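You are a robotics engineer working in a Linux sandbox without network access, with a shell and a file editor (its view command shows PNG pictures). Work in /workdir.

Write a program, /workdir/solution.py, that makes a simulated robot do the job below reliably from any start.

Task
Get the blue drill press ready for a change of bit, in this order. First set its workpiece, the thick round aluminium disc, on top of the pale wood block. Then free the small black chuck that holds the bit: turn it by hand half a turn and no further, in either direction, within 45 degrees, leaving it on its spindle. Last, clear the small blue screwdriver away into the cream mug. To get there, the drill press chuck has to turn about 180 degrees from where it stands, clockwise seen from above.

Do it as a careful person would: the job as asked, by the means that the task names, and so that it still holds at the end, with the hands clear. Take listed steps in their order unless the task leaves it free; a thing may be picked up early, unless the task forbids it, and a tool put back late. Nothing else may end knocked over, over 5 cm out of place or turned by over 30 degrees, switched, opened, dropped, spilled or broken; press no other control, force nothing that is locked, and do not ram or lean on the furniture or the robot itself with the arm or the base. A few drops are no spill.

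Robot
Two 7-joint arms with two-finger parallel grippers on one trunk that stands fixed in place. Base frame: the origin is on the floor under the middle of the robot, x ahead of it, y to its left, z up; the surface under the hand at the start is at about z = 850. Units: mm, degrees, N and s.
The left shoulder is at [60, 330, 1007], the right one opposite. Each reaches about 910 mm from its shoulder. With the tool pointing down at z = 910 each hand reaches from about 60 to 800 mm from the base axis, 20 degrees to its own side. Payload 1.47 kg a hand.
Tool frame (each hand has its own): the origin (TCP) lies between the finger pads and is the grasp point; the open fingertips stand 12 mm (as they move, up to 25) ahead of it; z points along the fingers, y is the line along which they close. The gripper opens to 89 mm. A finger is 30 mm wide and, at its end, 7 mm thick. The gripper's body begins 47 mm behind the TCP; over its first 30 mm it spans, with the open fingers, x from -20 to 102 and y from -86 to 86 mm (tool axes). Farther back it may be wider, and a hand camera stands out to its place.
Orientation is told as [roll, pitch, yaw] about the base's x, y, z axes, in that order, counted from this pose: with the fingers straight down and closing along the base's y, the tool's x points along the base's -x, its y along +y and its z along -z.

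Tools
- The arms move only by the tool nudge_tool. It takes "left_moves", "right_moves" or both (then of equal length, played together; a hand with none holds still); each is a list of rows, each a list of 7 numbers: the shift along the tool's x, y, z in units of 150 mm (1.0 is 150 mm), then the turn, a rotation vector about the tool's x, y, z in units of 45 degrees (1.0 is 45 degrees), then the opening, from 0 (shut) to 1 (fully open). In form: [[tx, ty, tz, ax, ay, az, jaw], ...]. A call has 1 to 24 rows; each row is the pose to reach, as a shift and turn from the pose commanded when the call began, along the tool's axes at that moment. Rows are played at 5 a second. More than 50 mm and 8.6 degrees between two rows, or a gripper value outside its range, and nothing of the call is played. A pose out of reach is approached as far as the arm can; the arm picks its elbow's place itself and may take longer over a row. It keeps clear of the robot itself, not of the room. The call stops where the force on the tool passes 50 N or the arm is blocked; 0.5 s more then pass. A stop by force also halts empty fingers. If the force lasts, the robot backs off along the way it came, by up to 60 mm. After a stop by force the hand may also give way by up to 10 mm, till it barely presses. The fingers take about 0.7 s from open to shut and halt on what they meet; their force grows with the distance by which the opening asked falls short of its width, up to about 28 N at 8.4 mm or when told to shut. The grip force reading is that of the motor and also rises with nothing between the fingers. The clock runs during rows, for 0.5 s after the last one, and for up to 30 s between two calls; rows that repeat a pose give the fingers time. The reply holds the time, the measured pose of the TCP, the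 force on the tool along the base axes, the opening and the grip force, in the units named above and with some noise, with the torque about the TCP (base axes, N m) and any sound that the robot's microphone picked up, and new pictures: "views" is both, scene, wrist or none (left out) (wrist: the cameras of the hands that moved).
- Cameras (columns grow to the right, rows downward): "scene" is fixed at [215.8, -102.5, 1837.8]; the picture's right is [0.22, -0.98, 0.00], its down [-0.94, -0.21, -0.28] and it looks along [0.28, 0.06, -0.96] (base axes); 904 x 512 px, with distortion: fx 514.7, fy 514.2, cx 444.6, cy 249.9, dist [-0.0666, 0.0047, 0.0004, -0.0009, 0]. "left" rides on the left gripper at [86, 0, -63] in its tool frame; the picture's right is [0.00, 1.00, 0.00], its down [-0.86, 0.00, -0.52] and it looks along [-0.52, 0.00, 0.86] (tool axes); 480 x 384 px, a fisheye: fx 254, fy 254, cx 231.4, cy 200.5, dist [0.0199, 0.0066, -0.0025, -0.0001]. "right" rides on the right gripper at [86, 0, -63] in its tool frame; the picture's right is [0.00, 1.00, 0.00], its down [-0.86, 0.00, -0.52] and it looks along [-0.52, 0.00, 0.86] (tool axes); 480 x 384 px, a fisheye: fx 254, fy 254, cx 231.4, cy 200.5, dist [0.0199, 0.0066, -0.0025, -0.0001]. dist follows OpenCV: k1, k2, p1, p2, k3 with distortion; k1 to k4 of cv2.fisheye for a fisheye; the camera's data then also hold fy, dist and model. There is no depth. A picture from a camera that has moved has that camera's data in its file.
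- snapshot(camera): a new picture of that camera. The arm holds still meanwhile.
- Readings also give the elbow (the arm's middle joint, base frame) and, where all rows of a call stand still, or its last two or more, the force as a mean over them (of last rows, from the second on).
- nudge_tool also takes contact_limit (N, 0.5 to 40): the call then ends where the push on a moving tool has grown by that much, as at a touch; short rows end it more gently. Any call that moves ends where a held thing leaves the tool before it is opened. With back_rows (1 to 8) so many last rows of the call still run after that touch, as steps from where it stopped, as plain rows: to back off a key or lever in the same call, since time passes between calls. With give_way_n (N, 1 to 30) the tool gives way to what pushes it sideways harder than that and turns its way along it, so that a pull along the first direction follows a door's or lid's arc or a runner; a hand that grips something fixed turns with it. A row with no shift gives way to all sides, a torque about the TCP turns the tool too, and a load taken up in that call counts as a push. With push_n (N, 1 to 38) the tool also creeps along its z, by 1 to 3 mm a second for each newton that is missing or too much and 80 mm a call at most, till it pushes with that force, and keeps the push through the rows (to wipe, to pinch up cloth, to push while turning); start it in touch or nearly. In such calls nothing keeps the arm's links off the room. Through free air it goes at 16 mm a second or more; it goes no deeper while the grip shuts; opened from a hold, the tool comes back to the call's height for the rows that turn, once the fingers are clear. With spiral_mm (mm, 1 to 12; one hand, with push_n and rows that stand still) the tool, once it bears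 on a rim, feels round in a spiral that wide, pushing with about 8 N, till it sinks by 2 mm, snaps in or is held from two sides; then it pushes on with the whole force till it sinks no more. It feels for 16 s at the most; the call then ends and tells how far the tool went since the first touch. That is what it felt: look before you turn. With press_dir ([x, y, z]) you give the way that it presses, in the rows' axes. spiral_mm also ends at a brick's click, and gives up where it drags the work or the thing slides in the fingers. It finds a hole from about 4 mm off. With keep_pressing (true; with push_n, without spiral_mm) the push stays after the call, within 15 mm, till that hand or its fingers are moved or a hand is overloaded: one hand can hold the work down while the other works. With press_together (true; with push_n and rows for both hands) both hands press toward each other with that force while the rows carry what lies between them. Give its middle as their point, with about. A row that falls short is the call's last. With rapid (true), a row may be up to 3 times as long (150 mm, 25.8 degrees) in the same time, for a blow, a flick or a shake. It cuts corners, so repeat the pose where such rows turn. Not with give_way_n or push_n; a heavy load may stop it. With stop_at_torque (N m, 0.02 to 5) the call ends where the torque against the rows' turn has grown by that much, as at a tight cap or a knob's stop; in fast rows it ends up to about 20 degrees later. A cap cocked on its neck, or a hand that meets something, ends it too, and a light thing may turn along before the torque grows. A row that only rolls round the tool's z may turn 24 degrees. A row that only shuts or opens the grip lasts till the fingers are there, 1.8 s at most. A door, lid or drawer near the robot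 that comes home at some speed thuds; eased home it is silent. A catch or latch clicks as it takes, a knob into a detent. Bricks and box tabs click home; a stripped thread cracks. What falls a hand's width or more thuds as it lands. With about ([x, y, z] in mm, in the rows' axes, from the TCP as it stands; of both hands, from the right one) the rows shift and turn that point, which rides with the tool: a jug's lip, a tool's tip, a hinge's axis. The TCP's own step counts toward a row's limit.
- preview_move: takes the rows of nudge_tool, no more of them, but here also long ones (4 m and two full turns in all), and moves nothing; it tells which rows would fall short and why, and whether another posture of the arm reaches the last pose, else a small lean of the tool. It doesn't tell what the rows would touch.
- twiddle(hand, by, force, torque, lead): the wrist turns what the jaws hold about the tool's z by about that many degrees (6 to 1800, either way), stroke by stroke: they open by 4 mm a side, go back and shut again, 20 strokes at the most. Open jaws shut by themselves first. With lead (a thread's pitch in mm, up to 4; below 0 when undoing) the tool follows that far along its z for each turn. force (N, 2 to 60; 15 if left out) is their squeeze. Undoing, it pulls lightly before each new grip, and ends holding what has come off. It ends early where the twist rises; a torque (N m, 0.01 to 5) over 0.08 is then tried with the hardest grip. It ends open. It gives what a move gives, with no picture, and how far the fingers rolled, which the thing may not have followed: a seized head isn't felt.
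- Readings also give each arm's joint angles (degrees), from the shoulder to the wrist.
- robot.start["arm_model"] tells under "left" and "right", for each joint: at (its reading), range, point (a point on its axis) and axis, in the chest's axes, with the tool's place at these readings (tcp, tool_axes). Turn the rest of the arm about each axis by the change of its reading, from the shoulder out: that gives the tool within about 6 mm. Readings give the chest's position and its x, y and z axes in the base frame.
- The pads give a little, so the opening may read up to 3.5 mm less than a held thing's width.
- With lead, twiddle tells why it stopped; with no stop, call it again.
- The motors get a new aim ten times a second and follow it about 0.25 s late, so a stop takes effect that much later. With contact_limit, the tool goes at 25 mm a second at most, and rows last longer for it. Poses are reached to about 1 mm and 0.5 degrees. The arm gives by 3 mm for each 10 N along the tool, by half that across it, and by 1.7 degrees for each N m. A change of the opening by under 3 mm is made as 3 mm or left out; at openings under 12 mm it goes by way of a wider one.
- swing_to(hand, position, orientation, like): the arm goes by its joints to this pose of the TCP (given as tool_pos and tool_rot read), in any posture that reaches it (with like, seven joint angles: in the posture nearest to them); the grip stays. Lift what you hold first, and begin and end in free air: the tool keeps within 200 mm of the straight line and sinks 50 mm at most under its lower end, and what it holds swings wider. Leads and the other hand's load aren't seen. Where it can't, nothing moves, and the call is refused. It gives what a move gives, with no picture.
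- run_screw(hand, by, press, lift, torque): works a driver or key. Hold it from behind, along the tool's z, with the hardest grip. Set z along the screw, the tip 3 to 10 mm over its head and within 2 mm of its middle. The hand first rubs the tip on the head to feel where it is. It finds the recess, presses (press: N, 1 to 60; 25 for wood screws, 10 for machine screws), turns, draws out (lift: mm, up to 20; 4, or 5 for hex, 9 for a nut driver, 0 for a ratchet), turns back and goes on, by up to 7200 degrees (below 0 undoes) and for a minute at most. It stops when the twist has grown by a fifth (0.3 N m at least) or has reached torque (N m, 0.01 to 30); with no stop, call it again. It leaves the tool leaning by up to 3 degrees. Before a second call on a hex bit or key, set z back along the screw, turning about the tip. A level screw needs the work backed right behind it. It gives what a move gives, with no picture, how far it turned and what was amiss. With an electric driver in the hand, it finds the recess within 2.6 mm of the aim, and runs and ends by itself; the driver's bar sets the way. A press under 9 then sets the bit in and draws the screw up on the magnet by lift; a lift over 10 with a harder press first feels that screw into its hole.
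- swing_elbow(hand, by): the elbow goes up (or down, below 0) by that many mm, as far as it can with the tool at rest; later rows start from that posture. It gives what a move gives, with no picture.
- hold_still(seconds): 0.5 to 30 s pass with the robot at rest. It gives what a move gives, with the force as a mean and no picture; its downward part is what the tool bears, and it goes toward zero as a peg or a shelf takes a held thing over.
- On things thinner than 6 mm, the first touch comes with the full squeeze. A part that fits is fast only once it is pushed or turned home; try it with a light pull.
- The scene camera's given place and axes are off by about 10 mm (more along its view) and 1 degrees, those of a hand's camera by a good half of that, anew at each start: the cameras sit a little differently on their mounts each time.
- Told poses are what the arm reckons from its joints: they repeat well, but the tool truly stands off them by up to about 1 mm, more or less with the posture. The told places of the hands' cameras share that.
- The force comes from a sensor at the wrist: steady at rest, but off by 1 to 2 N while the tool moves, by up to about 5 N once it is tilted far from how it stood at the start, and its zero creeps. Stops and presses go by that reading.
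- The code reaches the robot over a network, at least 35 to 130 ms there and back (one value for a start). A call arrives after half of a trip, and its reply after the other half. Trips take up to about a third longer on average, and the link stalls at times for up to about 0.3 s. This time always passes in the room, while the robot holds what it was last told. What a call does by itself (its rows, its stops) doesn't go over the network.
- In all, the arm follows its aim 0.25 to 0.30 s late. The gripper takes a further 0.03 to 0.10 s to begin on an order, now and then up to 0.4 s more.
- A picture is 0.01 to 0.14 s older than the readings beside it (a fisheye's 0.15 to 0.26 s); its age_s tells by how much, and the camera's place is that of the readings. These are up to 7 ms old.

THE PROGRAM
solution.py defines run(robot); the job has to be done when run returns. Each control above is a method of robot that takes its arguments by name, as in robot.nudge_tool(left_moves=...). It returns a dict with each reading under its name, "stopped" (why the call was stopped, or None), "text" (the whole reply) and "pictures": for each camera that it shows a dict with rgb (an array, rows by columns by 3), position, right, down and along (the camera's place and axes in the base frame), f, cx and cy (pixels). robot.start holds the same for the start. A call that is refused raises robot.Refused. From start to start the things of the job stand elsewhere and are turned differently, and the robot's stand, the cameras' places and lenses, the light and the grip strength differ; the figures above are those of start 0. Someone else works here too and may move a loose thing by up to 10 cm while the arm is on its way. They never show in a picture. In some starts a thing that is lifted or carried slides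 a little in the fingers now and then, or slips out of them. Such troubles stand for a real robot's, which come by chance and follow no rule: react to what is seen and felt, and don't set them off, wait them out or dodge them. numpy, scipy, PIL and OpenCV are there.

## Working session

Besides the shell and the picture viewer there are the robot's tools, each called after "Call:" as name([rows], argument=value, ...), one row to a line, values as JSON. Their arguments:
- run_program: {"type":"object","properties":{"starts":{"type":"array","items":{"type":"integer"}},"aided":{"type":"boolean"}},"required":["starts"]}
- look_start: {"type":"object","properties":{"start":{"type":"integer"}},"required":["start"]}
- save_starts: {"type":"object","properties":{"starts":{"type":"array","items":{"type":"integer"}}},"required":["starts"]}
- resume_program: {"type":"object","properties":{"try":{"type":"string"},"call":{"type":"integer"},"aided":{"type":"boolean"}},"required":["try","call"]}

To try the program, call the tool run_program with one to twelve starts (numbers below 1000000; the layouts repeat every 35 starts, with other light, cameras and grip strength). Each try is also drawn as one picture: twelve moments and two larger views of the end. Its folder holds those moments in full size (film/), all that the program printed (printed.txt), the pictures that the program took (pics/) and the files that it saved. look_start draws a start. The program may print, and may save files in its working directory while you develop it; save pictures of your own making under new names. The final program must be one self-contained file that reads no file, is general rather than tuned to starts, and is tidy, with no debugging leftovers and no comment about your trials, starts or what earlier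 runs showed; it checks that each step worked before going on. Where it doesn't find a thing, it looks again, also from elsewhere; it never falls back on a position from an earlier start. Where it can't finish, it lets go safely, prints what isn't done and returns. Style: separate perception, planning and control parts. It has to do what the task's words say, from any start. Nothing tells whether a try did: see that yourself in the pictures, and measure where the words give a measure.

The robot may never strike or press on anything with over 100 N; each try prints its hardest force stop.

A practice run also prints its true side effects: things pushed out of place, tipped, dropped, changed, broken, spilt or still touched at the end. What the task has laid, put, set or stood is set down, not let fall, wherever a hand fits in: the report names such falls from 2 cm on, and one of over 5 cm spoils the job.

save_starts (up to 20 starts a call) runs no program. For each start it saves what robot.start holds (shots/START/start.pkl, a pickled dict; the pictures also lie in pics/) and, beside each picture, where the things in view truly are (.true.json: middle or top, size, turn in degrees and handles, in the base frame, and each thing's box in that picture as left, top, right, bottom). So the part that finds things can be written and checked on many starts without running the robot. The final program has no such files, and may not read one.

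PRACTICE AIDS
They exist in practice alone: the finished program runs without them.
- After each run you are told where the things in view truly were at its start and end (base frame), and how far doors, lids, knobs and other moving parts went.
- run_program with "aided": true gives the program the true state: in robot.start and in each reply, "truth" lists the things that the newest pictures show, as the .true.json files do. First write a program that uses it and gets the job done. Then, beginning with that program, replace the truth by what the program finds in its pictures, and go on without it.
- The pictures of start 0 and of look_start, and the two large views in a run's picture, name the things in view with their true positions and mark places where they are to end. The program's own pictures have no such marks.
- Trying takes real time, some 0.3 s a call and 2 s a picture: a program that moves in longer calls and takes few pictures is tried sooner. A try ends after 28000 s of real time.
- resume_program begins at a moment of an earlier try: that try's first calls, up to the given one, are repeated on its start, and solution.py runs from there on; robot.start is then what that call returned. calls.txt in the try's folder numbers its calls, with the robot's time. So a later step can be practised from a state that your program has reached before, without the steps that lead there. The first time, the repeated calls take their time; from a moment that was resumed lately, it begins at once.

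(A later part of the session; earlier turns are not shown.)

```bash
cd /workdir && cat src/30_robot_model.py src/50_planning.py
```

```text
# ======================================================================================================================
# The robot's body
# ======================================================================================================================

FULL_OPENING = 88.8
FINGER_WIDTH = 30.0
SHOULDER_LEAN_BACK = 68.0
CAMERA_AT = np.array([86.0, 0.0, -63.0])
CAMERA_ALONG = unit(np.array([-0.515, 0.0, 0.857]))


def fingertip_ahead(opening):
    """How far the fingertips stand ahead of the TCP: they ride on links of 55 mm."""
    return np.sqrt(55.0 ** 2 - (opening / 2 - 8.9) ** 2) - 30.0


def finger_balls(opening):
    """Balls (x, y, z, radius) in the tool frame that fill the two pads and their backs."""
    half, tip = opening / 2, fingertip_ahead(opening)
    balls = [(x, half + 3.5, tip - back, 3.5) for x in (-12, 0, 12) for back in (3, 13, 24, 35)]
    balls += [(x, half + 8, tip - back, 6) for x in (-7, 7) for back in (15, 28)]
    return np.array(balls + [(x, -y, z, r) for x, y, z, r in balls])


def palm_balls(opening):
    """Balls in the tool frame that fill the rest of the hand: links, body, camera, bracket and wrist flange."""
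    half, tip, share = opening / 2, fingertip_ahead(opening), opening / FULL_OPENING
    root = np.array([half + 11, tip - 46])
    knuckle = np.array([49 + 29 * share, -46 - 24 * share])
    side = [(0, *root, 14), (0, *(root + knuckle) / 2, 10), (0, *knuckle, 10), (0, *(root + [20, -76]) / 2, 13),
            (0, 28, -74, 27), (0, 20, -105, 33), (0, 14, -135, 38), (-47, 8, -87, 14), (-47, 8, -108, 14)]
    side += [(x, y, -57, 10) for x in (-12, 15) for y in (14, 41)]
    middle = [(0, 0, -74, 27), (90, 0, -81, 22), (69, 0, -97, 9), (54, 0, -107, 9), (40, 0, -116, 9)]
    middle += [(0, 0, z, 41) for z in (-165, -195, -225, -255)]
    return np.array(side + [(x, -y, z, r) for x, y, z, r in side] + middle)


HAND_HULL = np.array([(0, 30, -10, 35), (0, -30, -10, 35), (0, 40, -70, 48), (0, -40, -70, 48), (90, 0, -81, 24),
                      (-15, 0, -105, 52), (0, 0, -150, 45)], float)


class Arm:
    """Kinematics of one arm, for many postures at once, and balls that fill its links."""

    def __init__(self, start, hand):
        model, chest = start["arm_model"][hand], np.array(start["chest axes"], float).T
        to_base = frame(start["chest position"], Rotation.from_matrix(chest).as_matrix())
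        self.hand = hand
        self.zero = np.array(model["at"], float)
        self.low, self.high = np.array(model["range"], float).T
        self.low[1] = max(self.low[1], -SHOULDER_LEAN_BACK)
        self.points = moved(to_base, np.array(model["point"], float))
        self.axes = unit(np.array(model["axis"], float) @ to_base[:3, :3].T)
        self.tool = to_base @ frame(model["tcp"], Rotation.from_matrix(np.array(model["tool_axes"]).T).as_matrix())
        self.crosses = np.array([np.cross(axis, np.eye(3)).T for axis in self.axes])
        self.link_of_ball, self.balls = self._fill_links()

    def _fill_links(self):
        shoulder, _, upper, elbow, wrist, _, flange = self.points
        along = self.axes[4] * np.sign(self.axes[4] @ (wrist - elbow))
        down, across = self.tool[:3, 2], self.axes[5]
        head = flange + down * (down @ (wrist - flange))
        balls = [(1, shoulder + (upper - shoulder) * share, 68) for share in (0.3, 0.6, 0.9)]
        balls += [(3, elbow + self.axes[3] * side, 58) for side in (-30, 30)]
        balls += [(3, wrist - along * back, 52) for back in (340, 290, 240, 190)]
        bow = across if self.hand == "left" else -across
        balls += [(4, wrist - along * back + bow * side, 44) for back, side in ((145, 15), (100, 45), (50, 62), (0, 58))]
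        balls += [(5, wrist + across * side, 40) for side in (-20, 20)] + [(5, (wrist + head) / 2, 48)]
        return np.array([link for link, _, _ in balls]), np.array([[*centre, r] for _, centre, r in balls])

    def links(self, joints):
        """How each link has moved from the model's posture: (postures, 7, 4, 4)."""
        angles = np.radians(np.atleast_2d(joints) - self.zero)[..., None, None]
        steps = np.tile(np.eye(4), (len(angles), 7, 1, 1))
        steps[..., :3, :3] += np.sin(angles) * self.crosses + (1 - np.cos(angles)) * (self.crosses @ self.crosses)
        steps[..., :3, 3] = self.points - (steps[..., :3, :3] @ self.points[..., None])[..., 0]
        for joint in range(1, 7):
            steps[:, joint] = steps[:, joint - 1] @ steps[:, joint]
        return steps

    def poses(self, joints):
        return self.links(joints)[:, 6] @ self.tool

    def link_balls(self, joints):
        links = self.links(joints)[:, self.link_of_ball]
        centres = (links[..., :3, :3] @ self.balls[:, :3, None])[..., 0] + links[..., :3, 3]
        return centres, self.balls[:, 3]

    def all_balls(self, joints):
        """The links and a coarse hull of the hand."""
        centres, radii = self.link_balls(joints)
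        hull = riding(self.poses(joints), HAND_HULL)
        return np.concatenate([centres, hull], axis=1), np.concatenate([radii, HAND_HULL[:, 3]])

    def _jacobian(self, joints):
        links = self.links(joints)
        poses = links[:, 6] @ self.tool
        axes = (links[..., :3, :3] @ self.axes[..., None])[..., 0]
        points = (links[..., :3, :3] @ self.points[..., None])[..., 0] + links[..., :3, 3]
        columns = np.concatenate([np.cross(axes, poses[:, None, :3, 3] - points), 200 * axes], axis=-1)
        return poses, columns.transpose(0, 2, 1)

    def solve(self, targets, joints, rounds):
        """Least joint motion from the given postures to the target poses; also tells which arrived."""
        joints = np.array(joints, float)
        for remaining in range(rounds, -1, -1):
            poses, jacobian = self._jacobian(joints)
            spin = Rotation.from_matrix(targets[:, :3, :3] @ poses[:, :3, :3].transpose(0, 2, 1)).as_rotvec()
            error = np.concatenate([targets[:, :3, 3] - poses[:, :3, 3], 200 * spin], axis=-1)
            if not remaining or norm(error).max() < 0.3:
                return joints, norm(error) < 1.5
            back = jacobian.transpose(0, 2, 1)
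            step = np.degrees(back @ np.linalg.solve(jacobian @ back + 50 * np.eye(6), error[..., None]))[..., 0]
            step *= np.minimum(1, 25 / (np.abs(step).max(axis=1, keepdims=True) + 1e-9))
            joints = np.clip(joints + step, self.low + 3, self.high - 3)

    def ease(self, joints):
        """How far the postures are from a stretched or folded one, in mm of tool motion per radian."""
        return np.linalg.svd(self._jacobian(joints)[1], compute_uv=False)[:, -1]

    def room(self, joints):
        """Degrees to the nearest joint limit."""
        return np.minimum(joints - self.low, self.high - joints).min(axis=-1)


# ======================================================================================================================
# Planning
# ======================================================================================================================

TRUNK = Thing("trunk", (
    Box((-220, -450, 600), (170, 450, 750)),
    Rod((60, 330, 750), (60, 330, 1040), 75),
    Rod((60, -330, 750), (60, -330, 1040), 75),
    Box((-260, -130, 750), (-20, 130, 1800)),
))


@dataclass
class Room:
    """What the arms must not touch: things, clutter and all below a floor."""
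    things: list
    clutter: object = None
    floor: float = BENCH_Z

    def without(self, *names):
        return replace(self, things=[thing for thing in self.things if thing.name not in names])

    def distance(self, points, limit=100.0):
        result = points[..., 2] - self.floor
        for thing in self.things:
            result = np.minimum(result, thing.distance(points, limit))
        return np.minimum(result, self.clutter.distance(points)) if self.clutter else result

    def clearance(self, poses, balls):
        """For each tool pose, the least gap between the room and the balls that ride with the tool."""
        if not len(balls):
            return np.full(len(poses), np.inf)
        return (self.distance(riding(poses, balls), 75.0) - balls[:, 3]).min(axis=1)


def load_of(name, hold):
    """The balls of a carried thing in the tool frame; hold is its pose there."""
    return moved_balls(hold, FILLING[name])


@dataclass
class Leg:
    """A straight-line motion of the tool through poses, with one opening and load."""
    poses: list
    opening: float
    load: np.ndarray = field(default_factory=lambda: NO_LOAD)


@dataclass
class Visit:
    """One way to do something: in from free air to where the fingers act, and out again."""
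    way_in: Leg
    way_out: Leg
    cost: float = 0.0
    hold: np.ndarray = None
    kind: tuple = ()

    @property
    def entry(self):
        return self.way_in.poses[0]

    @property
    def spot(self):
        return self.way_in.poses[-1]

    def carried(self, motion):
        """The same visit after its object has made a motion."""
        way_in, way_out = (replace(leg, poses=[motion @ pose for pose in leg.poses]) for leg in (self.way_in, self.way_out))
        return replace(self, way_in=way_in, way_out=way_out)


@dataclass
class Plan:
    hand: str
    visit: Visit
    first: np.ndarray
    last: np.ndarray
    cost: float


def backed(pose, by):
    return pose @ frame(-EZ * by)


def stay(pose, opening=FULL_OPENING, load=NO_LOAD, cost=0.0):
    leg = Leg([pose], opening, load)
    return Visit(leg, leg, cost)


def rest_visits(hand):
    side = 1 if hand == "left" else -1
    return [stay(frame((220, side * 600, 1200), leaning(heading, 0))) for heading in range(0, 360, 30)]


def look_visits(target, headings, tilts, distances):
    """Poses whose camera looks at a target; each list begins with the value that is liked best."""
    visits = []
    for (i, heading), (j, tilt), (k, distance) in itertools.product(*map(enumerate, (headings, tilts, distances))):
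        axes = leaning(heading, tilt)
        visits.append(stay(frame(target - axes @ (CAMERA_AT + CAMERA_ALONG * distance), axes), cost=2.0 * (i + j + k)))
    return visits


def pinch(point, axes, width):
    """The tool pose that puts the lowest spot of the fingertips, closed to a width, at a point."""
    corner = np.array([-np.sign(round(axes[2, 0], 2)) * FINGER_WIDTH / 2, 0, fingertip_ahead(width)])
    return frame(point - axes @ corner, axes)


def disc_picks(disc):
    """Grips across the disc, from above or leaning in under the spindle, with the camera low or high."""
    visits, lift = [], np.clip(BENCH_Z + 70 - disc.position[2], 22, 45)
    leans = ((0, 0), (25, 0), (45, 0), (50, 0), (55, 0), (45, 180), (70, 180), (76, 180))
    for heading, (tilt, spin) in itertools.product(range(-180, 180, 10), leans):
        spot = pinch(disc.position - EZ * 6, leaning(heading, tilt, spin), DISC_WIDTH)
        back = -turn(EZ * heading) @ EX * min(1, tilt)
        hold = inverse(spot) @ upright(disc.position, heading)
        way_in = Leg([shifted(spot, EZ * 70 + back * 110), shifted(backed(spot, 45), EZ * 5), spot], DISC_WIDTH + 26)
        way_out = Leg([spot, shifted(spot, EZ * 12 + back * 4), shifted(spot, EZ * 14 + back * 45),
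                       shifted(spot, EZ * lift + back * 100)], DISC_WIDTH, load_of(DISC.name, hold))
        visits.append(Visit(way_in, way_out, 0.0, hold, (tilt, spin)))
    return visits


def set_downs(name, hold, width, poses, cost=0.0):
    """Visits that lower a held thing straight down into any of these poses."""
    visits = []
    for pose in poses:
        spot = pose @ inverse(hold)
        back = backed(spot, 70)[:3, 3] - spot[:3, 3]
        way_in = Leg([shifted(spot, back * (1, 1, 0) + EZ * 45), shifted(spot, EZ * 14), spot], width, load_of(name, hold))
        way_out = Leg([spot, shifted(backed(spot, 45), EZ * 5), shifted(backed(spot, 100), EZ * 40)], width + 24)
        visits.append(Visit(way_in, way_out, cost, hold))
    return visits


def disc_places(block, hold):
    visits = []
    for along in (0, -20, 20):
        point = moved(block.pose, np.array([along, 0, BLOCK_SIZE[2] + DISC_HEIGHT / 2]))
        poses = [upright(point, heading) for heading in range(-180, 180, 10)]
        visits += set_downs(DISC.name, hold, DISC_WIDTH, poses, abs(along) / 8)
    return visits


def chuck_grip(press, heading, tilt, spin):
    """The pads' upper edges cross the spindle just under the quill, where the chuck is widest."""
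    axes = leaning(heading, tilt, spin)
    edge = np.array([np.sign(axes[2, 0]) * FINGER_WIDTH / 2, 0, fingertip_ahead(CHUCK_WIDTH) - 17])
    height = CHUCK_TOP - 6 - 5 / np.tan(np.radians(tilt))
    return frame(moved(press.pose, EZ * height) - axes @ edge, axes)


def swung(pose, pivot, angle):
    """A pose turned about the upright line through a pivot."""
    return upright(pivot, angle) @ shifted(pose, -pivot)


def chuck_visits(press):
    """Strokes round the spindle, clockwise seen from above, by one of the chuck's flats or most of one."""
    visits = []
    leans = ((50, 0), (60, 0), (70, 0), (80, 0), (90, 180))
    for heading, (tilt, spin), stroke in itertools.product(range(20, -91, -5), leans, (CHUCK_FLAT, 21)):
        spot = chuck_grip(press, yaw_of(press.pose) + heading, tilt, spin)
        arc = [swung(spot, press.position, -angle) for angle in np.linspace(0, stroke, 6)]
        way_in = Leg([backed(spot, 120), backed(spot, 45), spot], CHUCK_WIDTH + 22)
        way_out = Leg(arc + [backed(arc[-1], 45), backed(arc[-1], 120)], CHUCK_WIDTH + 22)
        visits.append(Visit(way_in, way_out, (CHUCK_FLAT - stroke) / 3, kind=(stroke,)))
    return visits


def driver_picks(driver, cramped=False):
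    """Grips near the handle's end, leaning towards the tip; where it is cramped, any grip that gets it out."""
    visits = []
    leans, spots = (0, 15, 30, 45), (-22, -12)
    if cramped:
        leans, spots = (-45, -30, -15, 0, 15, 30, 45, 60), (-22, -5, 10, 25)
    for lean, spin, along in itertools.product(leans, (0, 180), spots):
        point = moved(driver.pose, EX * (along + (6 if lean == 0 else 0))) - EZ * (HANDLE_WIDTH / 2 - 1.2)
        spot = pinch(point, leaning(yaw_of(driver.pose), lean, spin), HANDLE_WIDTH)
        hold = inverse(spot) @ driver.pose
        for aside in [np.zeros(3)] + [turn(EZ * angle) @ EX * 90 for angle in range(0, 360, 45)]:
            way = [shifted(spot, EZ * 90 + aside), shifted(spot, EZ * 30 + aside * 0.7), shifted(spot, EZ * 20), spot]
            cost = abs(lean - 20) / 30 + norm(aside) / 150 + (along + 22) / 40
            visits.append(Visit(Leg(way, HANDLE_WIDTH + (12 if cramped else 18)),
                                Leg(way[::-1], HANDLE_WIDTH, load_of(DRIVER.name, hold)), cost, hold, (lean, spin, along)))
    return visits


def free_spots(room, press):
    """Poses on the open bench in front of the press where the screwdriver could lie, the roomiest first."""
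    grid = itertools.product(range(-280, -120, 30), range(-120, 260, 30), range(0, 360, 30))
    poses = np.array([press.pose @ upright((x, y, HANDLE_WIDTH / 2), yaw) for x, y, yaw in grid])
    space = replace(room, floor=0.0).clearance(poses, FILLING[DRIVER.name])
    on_bench = riding(inverse(press.pose) @ poses, FILLING[DRIVER.name])[..., 0].min(axis=1) > -300
    return [poses[i] for i in np.argsort(-space, kind="stable") if space[i] > 25 and on_bench[i]]


def driver_places(mug, hold):
    """The screwdriver goes tip first to the mug's floor, upright or slanting a little."""
    visits = []
    for heading, slant, off in itertools.product(range(-180, 180, 15), (-10, 0, 10, 20), (0, -8, 8)):
        ahead = turn(EZ * heading) @ EX
        axes = turn(EZ * heading) @ turn(EY * (90 + slant)) @ turn(EX * 180)
        tip = mug.position + EZ * MUG_FLOOR + ahead * (off - slant * 0.8)
        spot = frame(tip - axes @ DRIVER_TIP, axes) @ inverse(hold)
        above = shifted(spot, mug.position + EZ * (MUG_HEIGHT + 15) - tip)
        way_in = Leg([shifted(above, EZ * 5 - ahead * 70), above, shifted(spot, EZ * 14), spot],
                     HANDLE_WIDTH, load_of(DRIVER.name, hold))
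        way_out = Leg([spot, backed(spot, 40), shifted(backed(spot, 90), EZ * 50)], HANDLE_WIDTH + 20)
        visits.append(Visit(way_in, way_out, abs(slant - 5) / 20 + abs(off) / 16, hold))
    return visits


class Planner:
    """Chooses among visits and postures, and finds ways between postures."""

    def __init__(self, arms, joints_of):
        self.arms, self.joints_of = arms, joints_of
        self.shunned = {hand: [] for hand in HANDS}
        self.random = np.random.default_rng(0)

    def plans(self, room, visits, hands=HANDS, spare=0.0, keep=200):
        """All plans that do one of the visits without touching the room, the best first."""
        rated = [(self.hand_cost(room, visit, spare), visit) for visit in visits]
        rated = [pair for pair in rated if np.isfinite(pair[0])]
        plans = []
        for hand in hands:
            shoulder = self.arms[hand].points[0]
            within = [pair for pair in rated if norm(backed(pair[1].spot, 247)[:3, 3] - shoulder) < 730]
            plans += self._postures(room, hand, sorted(within, key=lambda pair: pair[0])[:keep], spare)
        return sorted(plans, key=lambda plan: plan.cost)

    @staticmethod
    def _track(leg):
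        return np.array(leg.poses[:1] + sampled(leg.poses, 20, 10))

    def hand_cost(self, room, visit, spare):
        """What a visit costs the hand alone; infinite where it would touch the room."""
        cost = visit.cost
        for leg, free_end in ((visit.way_in, 0), (visit.way_out, -1)):
            track = self._track(leg)
            palm = room.clearance(track, palm_balls(leg.opening)) - spare
            if palm.min() < 4:
                return np.inf
            tips = room.clearance(track, np.concatenate([finger_balls(leg.opening), leg.load])) - spare
            if tips.min() < -0.5 or min(tips[free_end], palm[free_end]) < 12:
                return np.inf
            cost += 20 / min(palm.min(), 30)
        return cost

    def _seeds(self, hand, entries):
        """Postures to start the search from: the present one, and elbow and wrist on either side."""
        arm = self.arms[hand]
        towards = entries[:, :2, 3] - arm.points[0, :2]
        azimuth = np.degrees(np.arctan2(towards[:, 1], towards[:, 0])) * arm.axes[0, 2]
        seeds = [np.tile(self.joints_of(hand), (len(entries), 1))]
        for swivel, (roll, bend) in itertools.product((-40, 0, 40), ((0, 70), (-90, 30), (90, 30), (-150, -40), (150, -40))):
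            seed = np.tile([0.0, 10, swivel, 90, roll, bend, 0], (len(entries), 1))
            seed[:, 0] = azimuth - swivel
            miss = arm.poses(seed)[:, :3, :3].transpose(0, 2, 1) @ entries[:, :3, :3]
            sense = np.sign(arm.axes[6] @ arm.tool[:3, 2])
            seed[:, 6] = sense * np.degrees(np.arctan2(miss[:, 1, 0] - miss[:, 0, 1], miss[:, 0, 0] + miss[:, 1, 1]))
            seeds.append(seed)
        return np.stack(seeds, axis=1)

    def _postures(self, room, hand, rated, spare, from_here=False):
        """Follows each visit with the arm as its own controller would, from several postures or the present one."""
        if not rated:
            return []
        arm = self.arms[hand]
        tracks = [np.concatenate([self._track(visit.way_in), self._track(visit.way_out)]) for _, visit in rated]
        length = max(map(len, tracks))
        tracks = np.array([track[np.minimum(np.arange(length), len(track) - 1)] for track in tracks])
        seeds = self._seeds(hand, tracks[:, 0])[:, :1 if from_here else None]
        which = np.repeat(np.arange(len(rated)), seeds.shape[1])
        first = joints = seeds.reshape(-1, 7)
        strain = np.zeros(len(which))
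        for step in range(length):
            before = joints
            joints, good = arm.solve(tracks[which, step], joints, 4 if step else 25)
            if step:
                good &= np.abs(joints - before).max(axis=1) < 25
            else:
                first = joints
            limits, ease = arm.room(joints), arm.ease(joints)
            good &= (limits > 8) & (ease > 18)
            strain = np.maximum(strain, 15 / np.minimum(limits, 30) + 60 / np.clip(ease, 1, 80))
            if step % 3 == 0 or step == length - 1:
                gap = self._arm_clearance(room, hand, joints) - spare
                good &= gap > 10
                strain = np.maximum(strain, 40 / np.clip(gap, 1, 100))
            which, first, joints, strain = which[good], first[good], joints[good], strain[good]
            if not len(which):
                return []
        here = self.joints_of(hand)
        return [Plan(hand, rated[index][1], start, end, rated[index][0] + extra + travel(here, start) / 2)
                for index, start, end, extra in zip(which, first, joints, strain)]

    def _arm_clearance(self, room, hand, joints, other_too=False):
        """The least gap between the arm's links and the room, and between the arm and the robot itself."""
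        arm = self.arms[hand]
        centres, radii = arm.link_balls(joints)
        gap = (room.distance(centres) - radii).min(axis=1)
        lower, upper = arm.link_of_ball > 1, arm.link_of_ball <= 3
        gap = np.minimum(gap, (TRUNK.distance(centres[:, lower], 150) - radii[lower]).min(axis=1))
        palm = riding(arm.poses(joints), HAND_HULL)
        gap = np.minimum(gap, (TRUNK.distance(palm, 150) - HAND_HULL[:, 3]).min(axis=1))
        gap = np.minimum(gap, gap_of_balls(palm, HAND_HULL[:, 3], centres[:, upper], radii[upper]))
        for posture in self.shunned[hand]:
            gap[np.abs(joints - posture).max(axis=1) < 10] = 0
        if other_too:
            other = self.arms[other_hand(hand)]
            others, other_radii = other.all_balls(self.joints_of(other.hand))
            gap = np.minimum(gap, gap_of_balls(*arm.all_balls(joints), others, other_radii) - 15)
        return gap

    def route(self, room, hand, start, goal, opening, load=NO_LOAD):
        """Postures from start to goal with clear straight joint motions between them, or None."""
        arm = self.arms[hand]
        balls = np.concatenate([finger_balls(opening)[::3], palm_balls(opening), load])
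        ends = arm.poses(np.array([start, goal]))[:, :3, 3]

        def gaps(joints):
            poses = arm.poses(joints)
            gap = np.minimum(room.clearance(poses, balls), self._arm_clearance(room, hand, joints, True))
            if len(load):
                gap[distance_from_line(poses[:, :3, 3], *ends) > 170] = 0
            return gap

        end_gaps = gaps(np.array([start, goal]))
        if end_gaps[1] < 5:
            return None

        def clear(joints):
            away = np.abs(joints[:, None] - [start, goal]).max(axis=2)
            return gaps(joints) > np.minimum(30, (end_gaps - 3 + 0.5 * np.maximum(away - 6, 0)).min(axis=1))

        for scatter in (15, 30, 50):
            nodes = start + self.random.random((250, 1)) * (goal - start) + self.random.normal(0, scatter, (250, 7))
            nodes = nodes[(arm.room(nodes) > 10) & (arm.ease(nodes) > 30)]
            nodes = np.concatenate([[start, goal], nodes[clear(nodes)] if len(nodes) else nodes])
            path = shortest_clear_path(nodes, travel(nodes[:, None], nodes[None]) + 0.1, clear, 2.5)
            if path is not None:
                return path
        return None

    def carry(self, room, hand, start, visit, inland):
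        """Tool poses that take the load to a visit's entry low over the bench and turn it no more than needed, or None.

        The way keeps between its ends and an inland point, so that what slips falls softly and stays on the bench."""
        leg, spin = visit.way_in, turn_vector(visit.entry[:3, :3] @ start[:3, :3].T)
        balls = np.concatenate([finger_balls(leg.opening)[::3], palm_balls(leg.opening)])
        ends = np.array([[*start[:3, 3], 0], [*visit.entry[:3, 3], 2 * norm(spin)]])
        over_things = replace(room, floor=room.floor + BLOCK_SIZE[2] - 12)

        def poses(nodes):
            result = np.tile(start, (len(nodes), 1, 1))
            result[:, :3, :3], result[:, :3, 3] = turn(nodes[:, 3:] / 2 * unit(spin)) @ start[:3, :3], nodes[:, :3]
            return result

        def gaps(nodes):
            return np.minimum(over_things.clearance(poses(nodes), balls), room.clearance(poses(nodes), leg.load) + 8)

        end_gaps = gaps(ends)

        def clear(nodes):
            return gaps(nodes) > np.minimum(22, (end_gaps - 2 + 0.1 * norm(nodes[:, None] - ends)).min(axis=1))

        corners = np.array([*ends, [*inland[:2], ends[:, 2].max() + 60, 0]])
        nodes = self.random.uniform(corners.min(axis=0), corners.max(axis=0), (300, 4))
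        nodes[::2, 2] = ends[:, 2].min() + self.random.uniform(0, 30, 150)
        nodes = np.concatenate([ends, nodes[clear(nodes)]])
        height = np.maximum(riding(poses(nodes), leg.load)[..., 2].mean(axis=1) - room.floor, 50)
        path = shortest_clear_path(nodes, (norm(nodes[:, None] - nodes) + 20) * (height[:, None] + height), clear, 10)
        if path is None:
            return None
        way = list(poses(path))
        whole = replace(visit, way_in=replace(leg, poses=way + leg.poses[1:]))
        return way[1:] if self._postures(room, hand, [(0, whole)], 0, from_here=True) else None


def travel(a, b):
    return norm((a - b) * (1, 1, 1, 1, 0.7, 0.7, 0.5)) / 50


def other_hand(hand):
    return HANDS[1 - HANDS.index(hand)]


def gap_of_balls(centres, radii, others, other_radii):
    return (norm(centres[:, :, None] - others[:, None]) - radii[:, None] - other_radii).min(axis=(1, 2))


def distance_from_line(points, a, b):
    share = np.clip((points - a) @ (b - a) / ((b - a) @ (b - a) + 1e-9), 0, 1)
    return norm(points - a - share[:, None] * (b - a))


def rest_of(way, pose):
    """The poses of a way that still lie ahead of a tool which is on it."""
    gaps = [distance_from_line(pose[None, :3, 3], a[:3, 3], b[:3, 3])[0] for a, b in zip(way, way[1:])]
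    return way[int(np.argmin(gaps)) + 1:]


def shortest_clear_path(nodes, lengths, clear, step):
    """From node 0 to node 1; a link is checked only once the shortest path needs it."""
    checked = set()
    for _ in range(250):
        previous = dijkstra(lengths, indices=0, return_predecessors=True)[1]
        if previous[1] < 0:
            return None
        path = [1]
        while path[0] != 0:
            path.insert(0, previous[path[0]])
        for a, b in zip(path, path[1:]):
            count = int(np.abs(nodes[a] - nodes[b]).max() / step) + 2
            if (a, b) not in checked and not clear(np.linspace(nodes[a], nodes[b], count)).all():
                lengths[a, b] = lengths[b, a] = np.inf
                break
            checked.add((a, b))
        else:
            return nodes[path]
    return None
```

```bash
cd /workdir && cat src/60_control.py src/70_job.py dev/aided.py dev/log.py
```

```text
# ======================================================================================================================
# Control
# ======================================================================================================================

ROW_SHIFT, ROW_TURN, MAX_ROWS = 150.0, 45.0, 24


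class PostureMissed(Trouble):
    def __init__(self, words, joints):
        super().__init__(words)
        self.joints = joints


class Body:
    """The robot's controls and its latest readings."""

    def __init__(self, robot):
        self.robot, self.readings = robot, dict(robot.start)
        self.arms = {hand: Arm(robot.start, hand) for hand in HANDS}
        self.jaws = {hand: min(1.0, self.opening(hand) / FULL_OPENING) for hand in HANDS}
        self.aims = {}
        self.at_rest = True

    def pose(self, hand):
        angles = self.readings[f"{hand}_tool_rot"]
        axes = Rotation.from_euler("xyz", angles, degrees=True).as_matrix() @ FINGERS_DOWN
        return frame(self.readings[f"{hand}_tool_pos"], axes)

    def aim(self, hand):
        """The pose last commanded, which rows count from; a load can hold the tool a little off it."""
        aim = self.aims.get(hand, self.pose(hand))
        distance, angle = gap_between(aim, self.pose(hand))
        return aim if distance < 10 and angle < 4 else self.pose(hand)

    def joints(self, hand):
        return np.array(self.readings[f"{hand}_joint angles"], float)

    def opening(self, hand):
        return self.readings[f"{hand}_opening"]

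    def force(self, hand):
        self.settle()
        return np.array(self.readings[f"{hand}_force"], float)

    def _call(self, control, **arguments):
        try:
            reply = getattr(self.robot, control)(**arguments)
        except self.robot.Refused as refusal:
            raise Trouble(f"{control} was refused: {refusal}") from refusal
        self.readings.update(reply)
        self.at_rest = control in ("hold_still", "snapshot")
        return reply

    def settle(self):
        if not self.at_rest:
            self._call("hold_still", seconds=0.5)

    def picture(self, camera):
        self.settle()
        return self._call("snapshot", camera=camera)["pictures"][camera]

    def set_jaw(self, hand, opening):
        """Opens or shuts the fingers, and tells the opening that they come to."""
        jaw = float(np.clip(opening / FULL_OPENING, 0, 1))
        if jaw != self.jaws[hand]:
            self.jaws[hand] = jaw
            self._call("nudge_tool", **{f"{hand}_moves": [[0, 0, 0, 0, 0, 0, jaw]] * 2})
        return self.opening(hand)

    def glide(self, hand, poses, step=20.0, angle=6.0, touch=None, twist=None):
        """Takes the tool through poses along straight lines; tells why it stopped early, if it did."""
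        remaining = sampled([self.aim(hand), *poses], step, angle)
        limits = {name: value for name, value in (("contact_limit", touch), ("stop_at_torque", twist)) if value}
        while remaining:
            batch, remaining = remaining[:MAX_ROWS], remaining[MAX_ROWS:]
            rows = [[*(pose[:3, 3] / ROW_SHIFT).tolist(), *(turn_vector(pose[:3, :3]) / ROW_TURN).tolist(), self.jaws[hand]]
                    for pose in inverse(self.aim(hand)) @ batch]
            stopped = self._call("nudge_tool", **{f"{hand}_moves": rows}, **limits)["stopped"]
            self.aims[hand] = self.pose(hand) if stopped else batch[-1]
            if stopped:
                return stopped
        return None

    def reach(self, hand, poses, **manner):
        """A glide that has to arrive."""
        stopped = self.glide(hand, poses, **manner)
        distance, angle = gap_between(self.pose(hand), poses[-1])
        if distance > 5 or angle > 4:
            raise Trouble(f"the {hand} hand fell {distance:.0f} mm and {angle:.0f} degrees short ({stopped})")

    def swing(self, hand, postures):
        """Takes the arm through postures, in pieces short enough for it to keep to the straight joint motion."""
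        arm = self.arms[hand]
        for before, after in zip(postures, postures[1:]):
            count = int(np.ceil(np.abs(after - before).max() / 45))
            for joints in np.linspace(before, after, count + 1)[1:]:
                pose = arm.poses(joints)[0]
                with warnings.catch_warnings(action="ignore"):
                    angles = Rotation.from_matrix(pose[:3, :3] @ FINGERS_DOWN).as_euler("xyz", degrees=True)
                try:
                    stopped = self._call("swing_to", hand=hand, position=pose[:3, 3].tolist(),
                                         orientation=angles.tolist(), like=joints.tolist())["stopped"]
                except Trouble as refusal:
                    stopped = refusal
                self.aims[hand] = self.pose(hand) if stopped else pose
                if stopped or norm(arm.all_balls(self.joints(hand))[0] - arm.all_balls(joints)[0]).max() > 40:
                    raise PostureMissed(f"the {hand} arm did not take a posture ({stopped})", joints)


# ======================================================================================================================
# The job
# ======================================================================================================================

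HALF_TURN = 180.0
WIDTHS = {DISC.name: DISC_WIDTH, DRIVER.name: HANDLE_WIDTH}


@dataclass
class Held:
    hand: str
    name: str
    hold: np.ndarray


class Job:
    def __init__(self, robot):
        self.body = Body(robot)
        self.scene = Scene(self.body)
        self.planner = Planner(self.body.arms, self.body.joints)
        self.held = None
        self.parked = set()
        self.way_back = {}
        self.turned, self.chuck_left_at = 0.0, None

    def run(self):
        steps = [("find the things", self.survey),
                 ("set the disc on the block", self.move_disc),
                 ("turn the chuck half a turn", self.turn_chuck),
                 ("put the screwdriver into the mug", self.stow_driver)]
        while steps and self.persist(steps[0][1]):
            steps.pop(0)
        self.persist(self.finish)
        print("Not done: " + "; ".join(words for words, _ in steps) if steps else "Done.")

    def persist(self, step, tries=8):
        """Repeats a step from free air until it has worked."""
        for _ in range(tries):
            try:
                self.back_out()
                step()
                return True
            except Trouble as trouble:
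                print(f"{step.__name__}: {trouble}")
        return False

    # ---- Getting about ----

    def room(self, *left_out):
        return self.scene.room().without(*left_out, *([self.held.name] if self.held else []))

    def load(self, hand):
        return load_of(self.held.name, self.held.hold) if self.held and self.held.hand == hand else NO_LOAD

    def travel(self, plans, room=None):
        """Takes the arm to the entry of the best plan that it can get to."""
        for plan in plans[:12]:
            hand = plan.hand
            if not len(self.load(hand)):
                self.body.set_jaw(hand, plan.visit.way_in.opening)
            route = self.planner.route(room or self.room(), hand, self.body.joints(hand), plan.first,
                                       self.body.opening(hand), self.load(hand))
            if route is not None:
                self.parked.discard(hand)
                try:
                    self.body.swing(hand, route)
                except PostureMissed as miss:
                    self.check_grip()
                    self.planner.shunned[hand].append(miss.joints)
                    raise
                return plan
        raise Trouble("no clear way")

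    def park(self, hand, room=None):
        if hand not in self.parked:
            self.travel(self.planner.plans(room or self.room(), rest_visits(hand), [hand]), room)
            self.parked.add(hand)

    def enter(self, plans):
        """Clears the other arm away and goes to a plan's entry."""
        if not plans:
            raise Trouble("no way to reach it")
        self.park(other_hand(plans[0].hand))
        return self.travel([plan for plan in plans if plan.hand == plans[0].hand])

    def carry(self, visits):
        """Takes what is held to a visit's entry, gently along straight lines if the arm can."""
        hand, room = self.held.hand, self.room()
        plans = self.planner.plans(room, visits, [hand])
        inland = moved(self.scene.press.pose, -EX * 250)
        for plan in list({id(plan.visit): plan for plan in plans}.values())[:25]:
            way = self.planner.carry(room, hand, self.body.aim(hand), plan.visit, inland)
            if way:
                self.body.reach(hand, way, step=14, angle=4)
                return plan
        print("swing carry")
        return self.enter(plans)

    def approach(self, plan, name, left_out, stages):
        """Follows the way in, looking anew before each stage and going along with small changes of the thing's place."""
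        hand, visit, planned_for = plan.hand, plan.visit, self.scene.things[name]
        for stage in range(1, stages + 1):
            if stage < 3:
                self.scene.look([hand], name, self.held)
                motion = self.scene.things[name].pose @ inverse(planned_for.pose)
                visit = plan.visit.carried(motion)
                distance, angle = gap_between(visit.spot, plan.visit.spot)
                if distance > 15 or angle > 12 or not np.isfinite(self.planner.hand_cost(self.room(*left_out), visit, -1.5)):
                    raise Trouble(f"the {name} or something near it has moved")
            self.way_back[hand] = visit.way_in.poses[:stage + 1][::-1]
            near = stage == len(visit.way_in.poses) - 1
            self.body.reach(hand, [visit.way_in.poses[stage]], step=5 if near else 15, touch=8 if near or self.held else None)
        return visit

    def leave(self, hand, visit):
        self.way_back[hand] = visit.way_out.poses
        try:
            self.body.reach(hand, visit.way_out.poses[1:], step=12)
        finally:
            self.check_grip()
        del self.way_back[hand]

    def back_out(self):
        """Returns the hands to free air after a trouble."""
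        self.check_grip(complain=False)
        for hand in list(self.way_back):
            self.body.glide(hand, rest_of(self.way_back.pop(hand), self.body.pose(hand)), step=12, touch=25)

    def check_grip(self, complain=True):
        if self.held and self.body.opening(self.held.hand) < WIDTHS[self.held.name] * 0.35:
            name, self.held = self.held.name, None
            self.scene.things.pop(name, None)
            if complain:
                raise Trouble(f"the {name} slipped out")

    # ---- Looking ----

    def survey(self):
        self.scene.first_look()
        room = self.scene.unknown_room()
        for hand in HANDS[::-1]:
            self.park(other_hand(hand), room)
            for target, headings, tilts in survey_targets(hand):
                visits = look_visits(moved(self.scene.press.pose, target), headings, tilts, (400, 440, 480, 540))
                self.travel(self.planner.plans(room, visits, [hand], spare=15), room)
                self.scene.add_views([hand])
        self.scene.take_stock()

    def find(self, *names):
        for name in names:
            if name not in self.scene.things:
                self.scene.look(["scene"], name, self.held)

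    # ---- Picking and placing ----

    def choose(self, name, picks, places):
        """The pick plans whose hold also allows a placing, the cheapest pair first."""
        room, pairs = self.room(name), {}
        plans = self.planner.plans(room, picks)
        for plan in plans:
            key = (plan.hand, plan.visit.kind)
            if key not in pairs and sum(map(np.isfinite, pairs.values())) < 5:
                after = self.planner.plans(room, places(plan.visit.hold), [plan.hand])
                pairs[key] = min((place.cost + (travel(plan.last, place.first) - travel(self.body.joints(plan.hand), place.first)) / 2
                                  for place in after), default=np.inf)
        plans = [replace(plan, cost=plan.cost + pairs.get((plan.hand, plan.visit.kind), np.inf)) for plan in plans]
        return sorted((plan for plan in plans if np.isfinite(plan.cost)), key=lambda plan: plan.cost)

    def pick(self, name, plans):
        plan = self.enter(plans)
        hand = plan.hand
        visit = self.approach(plan, name, [name], len(plan.visit.way_in.poses) - 1)
        width = self.body.set_jaw(hand, 0)
        if not -5 < width - WIDTHS[name] < 3:
            self.body.set_jaw(hand, visit.way_in.opening)
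            raise Trouble(f"the fingers closed to {width:.0f} mm at the {name}")
        self.held = Held(hand, name, inverse(self.body.pose(hand)) @ visit.spot @ visit.hold)
        self.leave(hand, visit)

    def place(self, target, visits):
        hand, name = self.held.hand, self.held.name
        plan = self.carry(visits)
        self.check_grip()
        visit = self.approach(plan, target, [], len(plan.visit.way_in.poses) - 2)
        self.scene.look([hand], target, self.held)
        self.check_grip()
        self.way_back[hand] = visit.way_in.poses[::-1]
        if not self.body.glide(hand, [shifted(visit.spot, -EZ * 10)], step=1.5, touch=4):
            raise Trouble(f"the {name} found no support")
        self.check_grip()
        self.scene.things[name] = SHAPES[name].at(self.body.pose(hand) @ self.held.hold)
        visit = visit.carried(frame(self.body.pose(hand)[:3, 3] - visit.spot[:3, 3]))
        self.body.set_jaw(hand, visit.way_out.opening)
        self.held = None
        self.leave(hand, visit)
        return hand

    # ---- The steps ----

    def move_disc(self):
        self.find(BLOCK.name, *([] if self.held else [DISC.name]))

        def places(hold):
            return disc_places(self.scene.things[BLOCK.name], hold)

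        if not self.held:
            self.pick(DISC.name, self.choose(DISC.name, disc_picks(self.scene.things[DISC.name]), places))
        hand = self.place(BLOCK.name, places(self.held.hold))
        self.scene.look([hand, "scene"], DISC.name, None)

    def turn_chuck(self):
        plan = self.enter(self.planner.plans(self.room(), chuck_visits(self.scene.press)))
        hand, (stroke,) = plan.hand, plan.visit.kind
        visit = self.approach(plan, PRESS.name, [], 2)
        pivot, grip = self.scene.press.position, visit.spot
        while self.turned < HALF_TURN - CHUCK_FLAT / 2:
            self.body.reach(hand, [grip])
            try:
                self.stroke(hand, [swung(grip, pivot, -angle) for angle in np.linspace(0, stroke, 7)[1:]])
            finally:
                self.body.set_jaw(hand, visit.way_in.opening)
                self.way_back[hand] = [backed(self.body.aim(hand), by) for by in (0, 45, 120)]
        self.back_out()

    def stroke(self, hand, arc):
        """Grips the chuck and turns it along an arc. The pads square it to its nearest flat, which is counted too."""
        width = self.body.set_jaw(hand, 0)
        if abs(width - CHUCK_WIDTH) > 6:
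            raise Trouble(f"the fingers closed to {width:.0f} mm at the chuck")
        gripped_at = closing_yaw(self.body.pose(hand))
        if self.chuck_left_at is not None:
            self.turned += wrapped(self.chuck_left_at - gripped_at, CHUCK_FLAT)
        stopped = self.body.glide(hand, arc, twist=1.2)
        self.chuck_left_at = closing_yaw(self.body.pose(hand))
        self.turned += wrapped(gripped_at - self.chuck_left_at)
        if stopped or abs(self.body.opening(hand) - width) > 4:
            raise Trouble(f"the chuck did not follow ({stopped})")

    def stow_driver(self):
        self.find(MUG.name, *([] if self.held else [DRIVER.name]))

        def places(hold):
            return driver_places(self.scene.things[MUG.name], hold)

        if not self.held:
            plans = self.choose(DRIVER.name, driver_picks(self.scene.things[DRIVER.name]), places)
            if not plans:
                self.pick(DRIVER.name, self.planner.plans(self.room(DRIVER.name), driver_picks(self.scene.things[DRIVER.name], True)))
                self.lay_driver_down(places)
                plans = self.choose(DRIVER.name, driver_picks(self.scene.things[DRIVER.name]), places)
            self.pick(DRIVER.name, plans)
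        hand = self.place(MUG.name, places(self.held.hold))
        self.scene.look([hand, "scene"], MUG.name, None)

    def lay_driver_down(self, places):
        """Lays the screwdriver where a hand can take it with a grip that suits the mug."""
        hand, hold = self.held.hand, self.held.hold
        visits = set_downs(DRIVER.name, hold, HANDLE_WIDTH, free_spots(self.room(), self.scene.press)[:400])
        tried = []
        for plan in self.planner.plans(self.room(), visits, [hand]):
            lying = plan.visit.spot @ hold
            if len(tried) < 12 and all(np.greater(gap_between(lying, pose), (80, 40)).any() for pose in tried):
                tried.append(lying)
                if self.choose(DRIVER.name, driver_picks(DRIVER.at(lying)), places):
                    self.place(PRESS.name, [plan.visit])
                    return
        raise Trouble("no free spot to change the grip")

    def finish(self):
        for hand in HANDS:
            self.park(hand)
        self.scene.add_views(["scene"])


def survey_targets(hand):
    """What a hand's camera looks at to begin with: points in the press's frame, headings and tilts."""
    if hand == "right":
        return [(np.array([-170.0, -50, 0]), (20, 35, 5, 50, -10), (0, 10)),
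                (np.array([-50.0, 0, 70]), (45, 30, 60), (25, 15, 35)),
                (np.array([-50.0, 20, 70]), (-15, -25, -5), (30, 20, 40))]
    return [(np.array([-150.0, 220, 0]), (-20, -35, -5, -50, 10), (0, 10)),
            (np.array([-50.0, 60, 70]), (-45, -30, -60), (25, 15, 35)),
            (np.array([-30.0, 230, 70]), (15, 25, 5), (25, 15, 35))]


def run(robot):
    Job(robot).run()

def _true(T):
    T={t['name']:t for t in T}; o={}
    def u(t): a=np.radians(t['yaw']); return np.array([np.cos(a),np.sin(a),0])
    def foot(t): return np.array([*t['centre'][:2],t['centre'][2]-t['size'][2]/2])
    if 'drill press chuck' in T: o[PRESS.name]=PRESS.at(upright([*T['drill press chuck']['centre'][:2],850]))
    if t:=T.get('aluminium paperweight'): o['disc']=DISC.at(upright(np.array(t['centre'])))
    if t:=T.get('wood block'): o['block']=BLOCK.at(upright([*t['centre'][:2],850],t['yaw']))
    if t:=T.get('mug'): o['mug']=MUG.at(upright(np.array([*t['centre'][:2],850])-19*u(t),t['yaw']))
    if t:=T.get('trimmer screwdriver'): o['screwdriver']=DRIVER.at(upright(np.array(t['centre'])-25.5*u(t)-[0,0,.5],t['yaw']))
    return o
class Scene:
    def __init__(s,body): s.body=body; s.things={}
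    @property
    def press(s): return s.things[PRESS.name]
    def _up(s):
        for k,v in _true(s.body.readings['truth']).items():
            if k in s.things and norm(v.position-s.things[k].position)>6 and v.position[2]<890 and not(_JOB[0].held and _JOB[0].held.name==k): print('  moved',k,(v.position-s.things[k].position).round(),len(_LOG))
            s.things[k]=v
    def first_look(s):
        s._up()
        if PRESS.name not in s.things: s.things[PRESS.name]=PRESS.at(upright([760,-80,850])); print('no press')
    def add_views(s,cams):
        for c in cams: s.body.picture(c); s._up()
    def take_stock(s): _JOB[0].park('left',s.unknown_room()); s.add_views(['scene'])
    def look(s,cams,name,held):
        s.add_views(list(dict.fromkeys(cams+['scene'])))
        if name not in s.things: raise Trouble('not seen '+name)
    def unknown_room(s):
        p=s.press
        return Room([p,UNSEEN.at(p.pose),BACKDROP.at(p.pose)])
    def room(s):
        p=s.press
        stand=Thing('stand',(Box((70,245,0),(220,400,110)),Rod((0,330,80),(0,330,280),22),Box((0,320,230),(150,340,260))),p.pose)
        return Room(list(s.things.values())+[stand,BACKDROP.at(p.pose)])

# ---------------- development only ----------------
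import pickle as _pickle
_LOG=[]
_call0=Body._call
def _call(self,control,**a):
    import sys
    r=_call0(self,control,**a)
    f=sys._getframe(1); st=[]
    while f and len(st)<8: st.append(f.f_code.co_name); f=f.f_back
    pics={k:{**{x:y for x,y in v.items() if x!='rgb'},'png':cv2.imencode('.png',v['rgb'])[1]} for k,v in (r.get('pictures') or {}).items()} if control=='snapshot' else {}
    _LOG.append(dict(control=control,args=a,stack=st,pics=pics,held=_JOB[0].held and (_JOB[0].held.hand,_JOB[0].held.name,_JOB[0].held.hold.copy()),things={k:v.pose.copy() for k,v in _JOB[0].scene.things.items()},r={k:v for k,v in self.readings.items() if k not in('pictures','arm_model')}))
    if r.get('stopped') and 'place' not in st[:3]: print('  stop',len(_LOG),st[1:3],r['stopped'][:90])
    return r
Body._call=_call
_JOB=[]
def run(robot):
    job=Job(robot); _JOB.append(job)
    try: job.run()
    finally: _pickle.dump(dict(start=dict(robot.start),log=_LOG),open('log.pkl','wb'))
```

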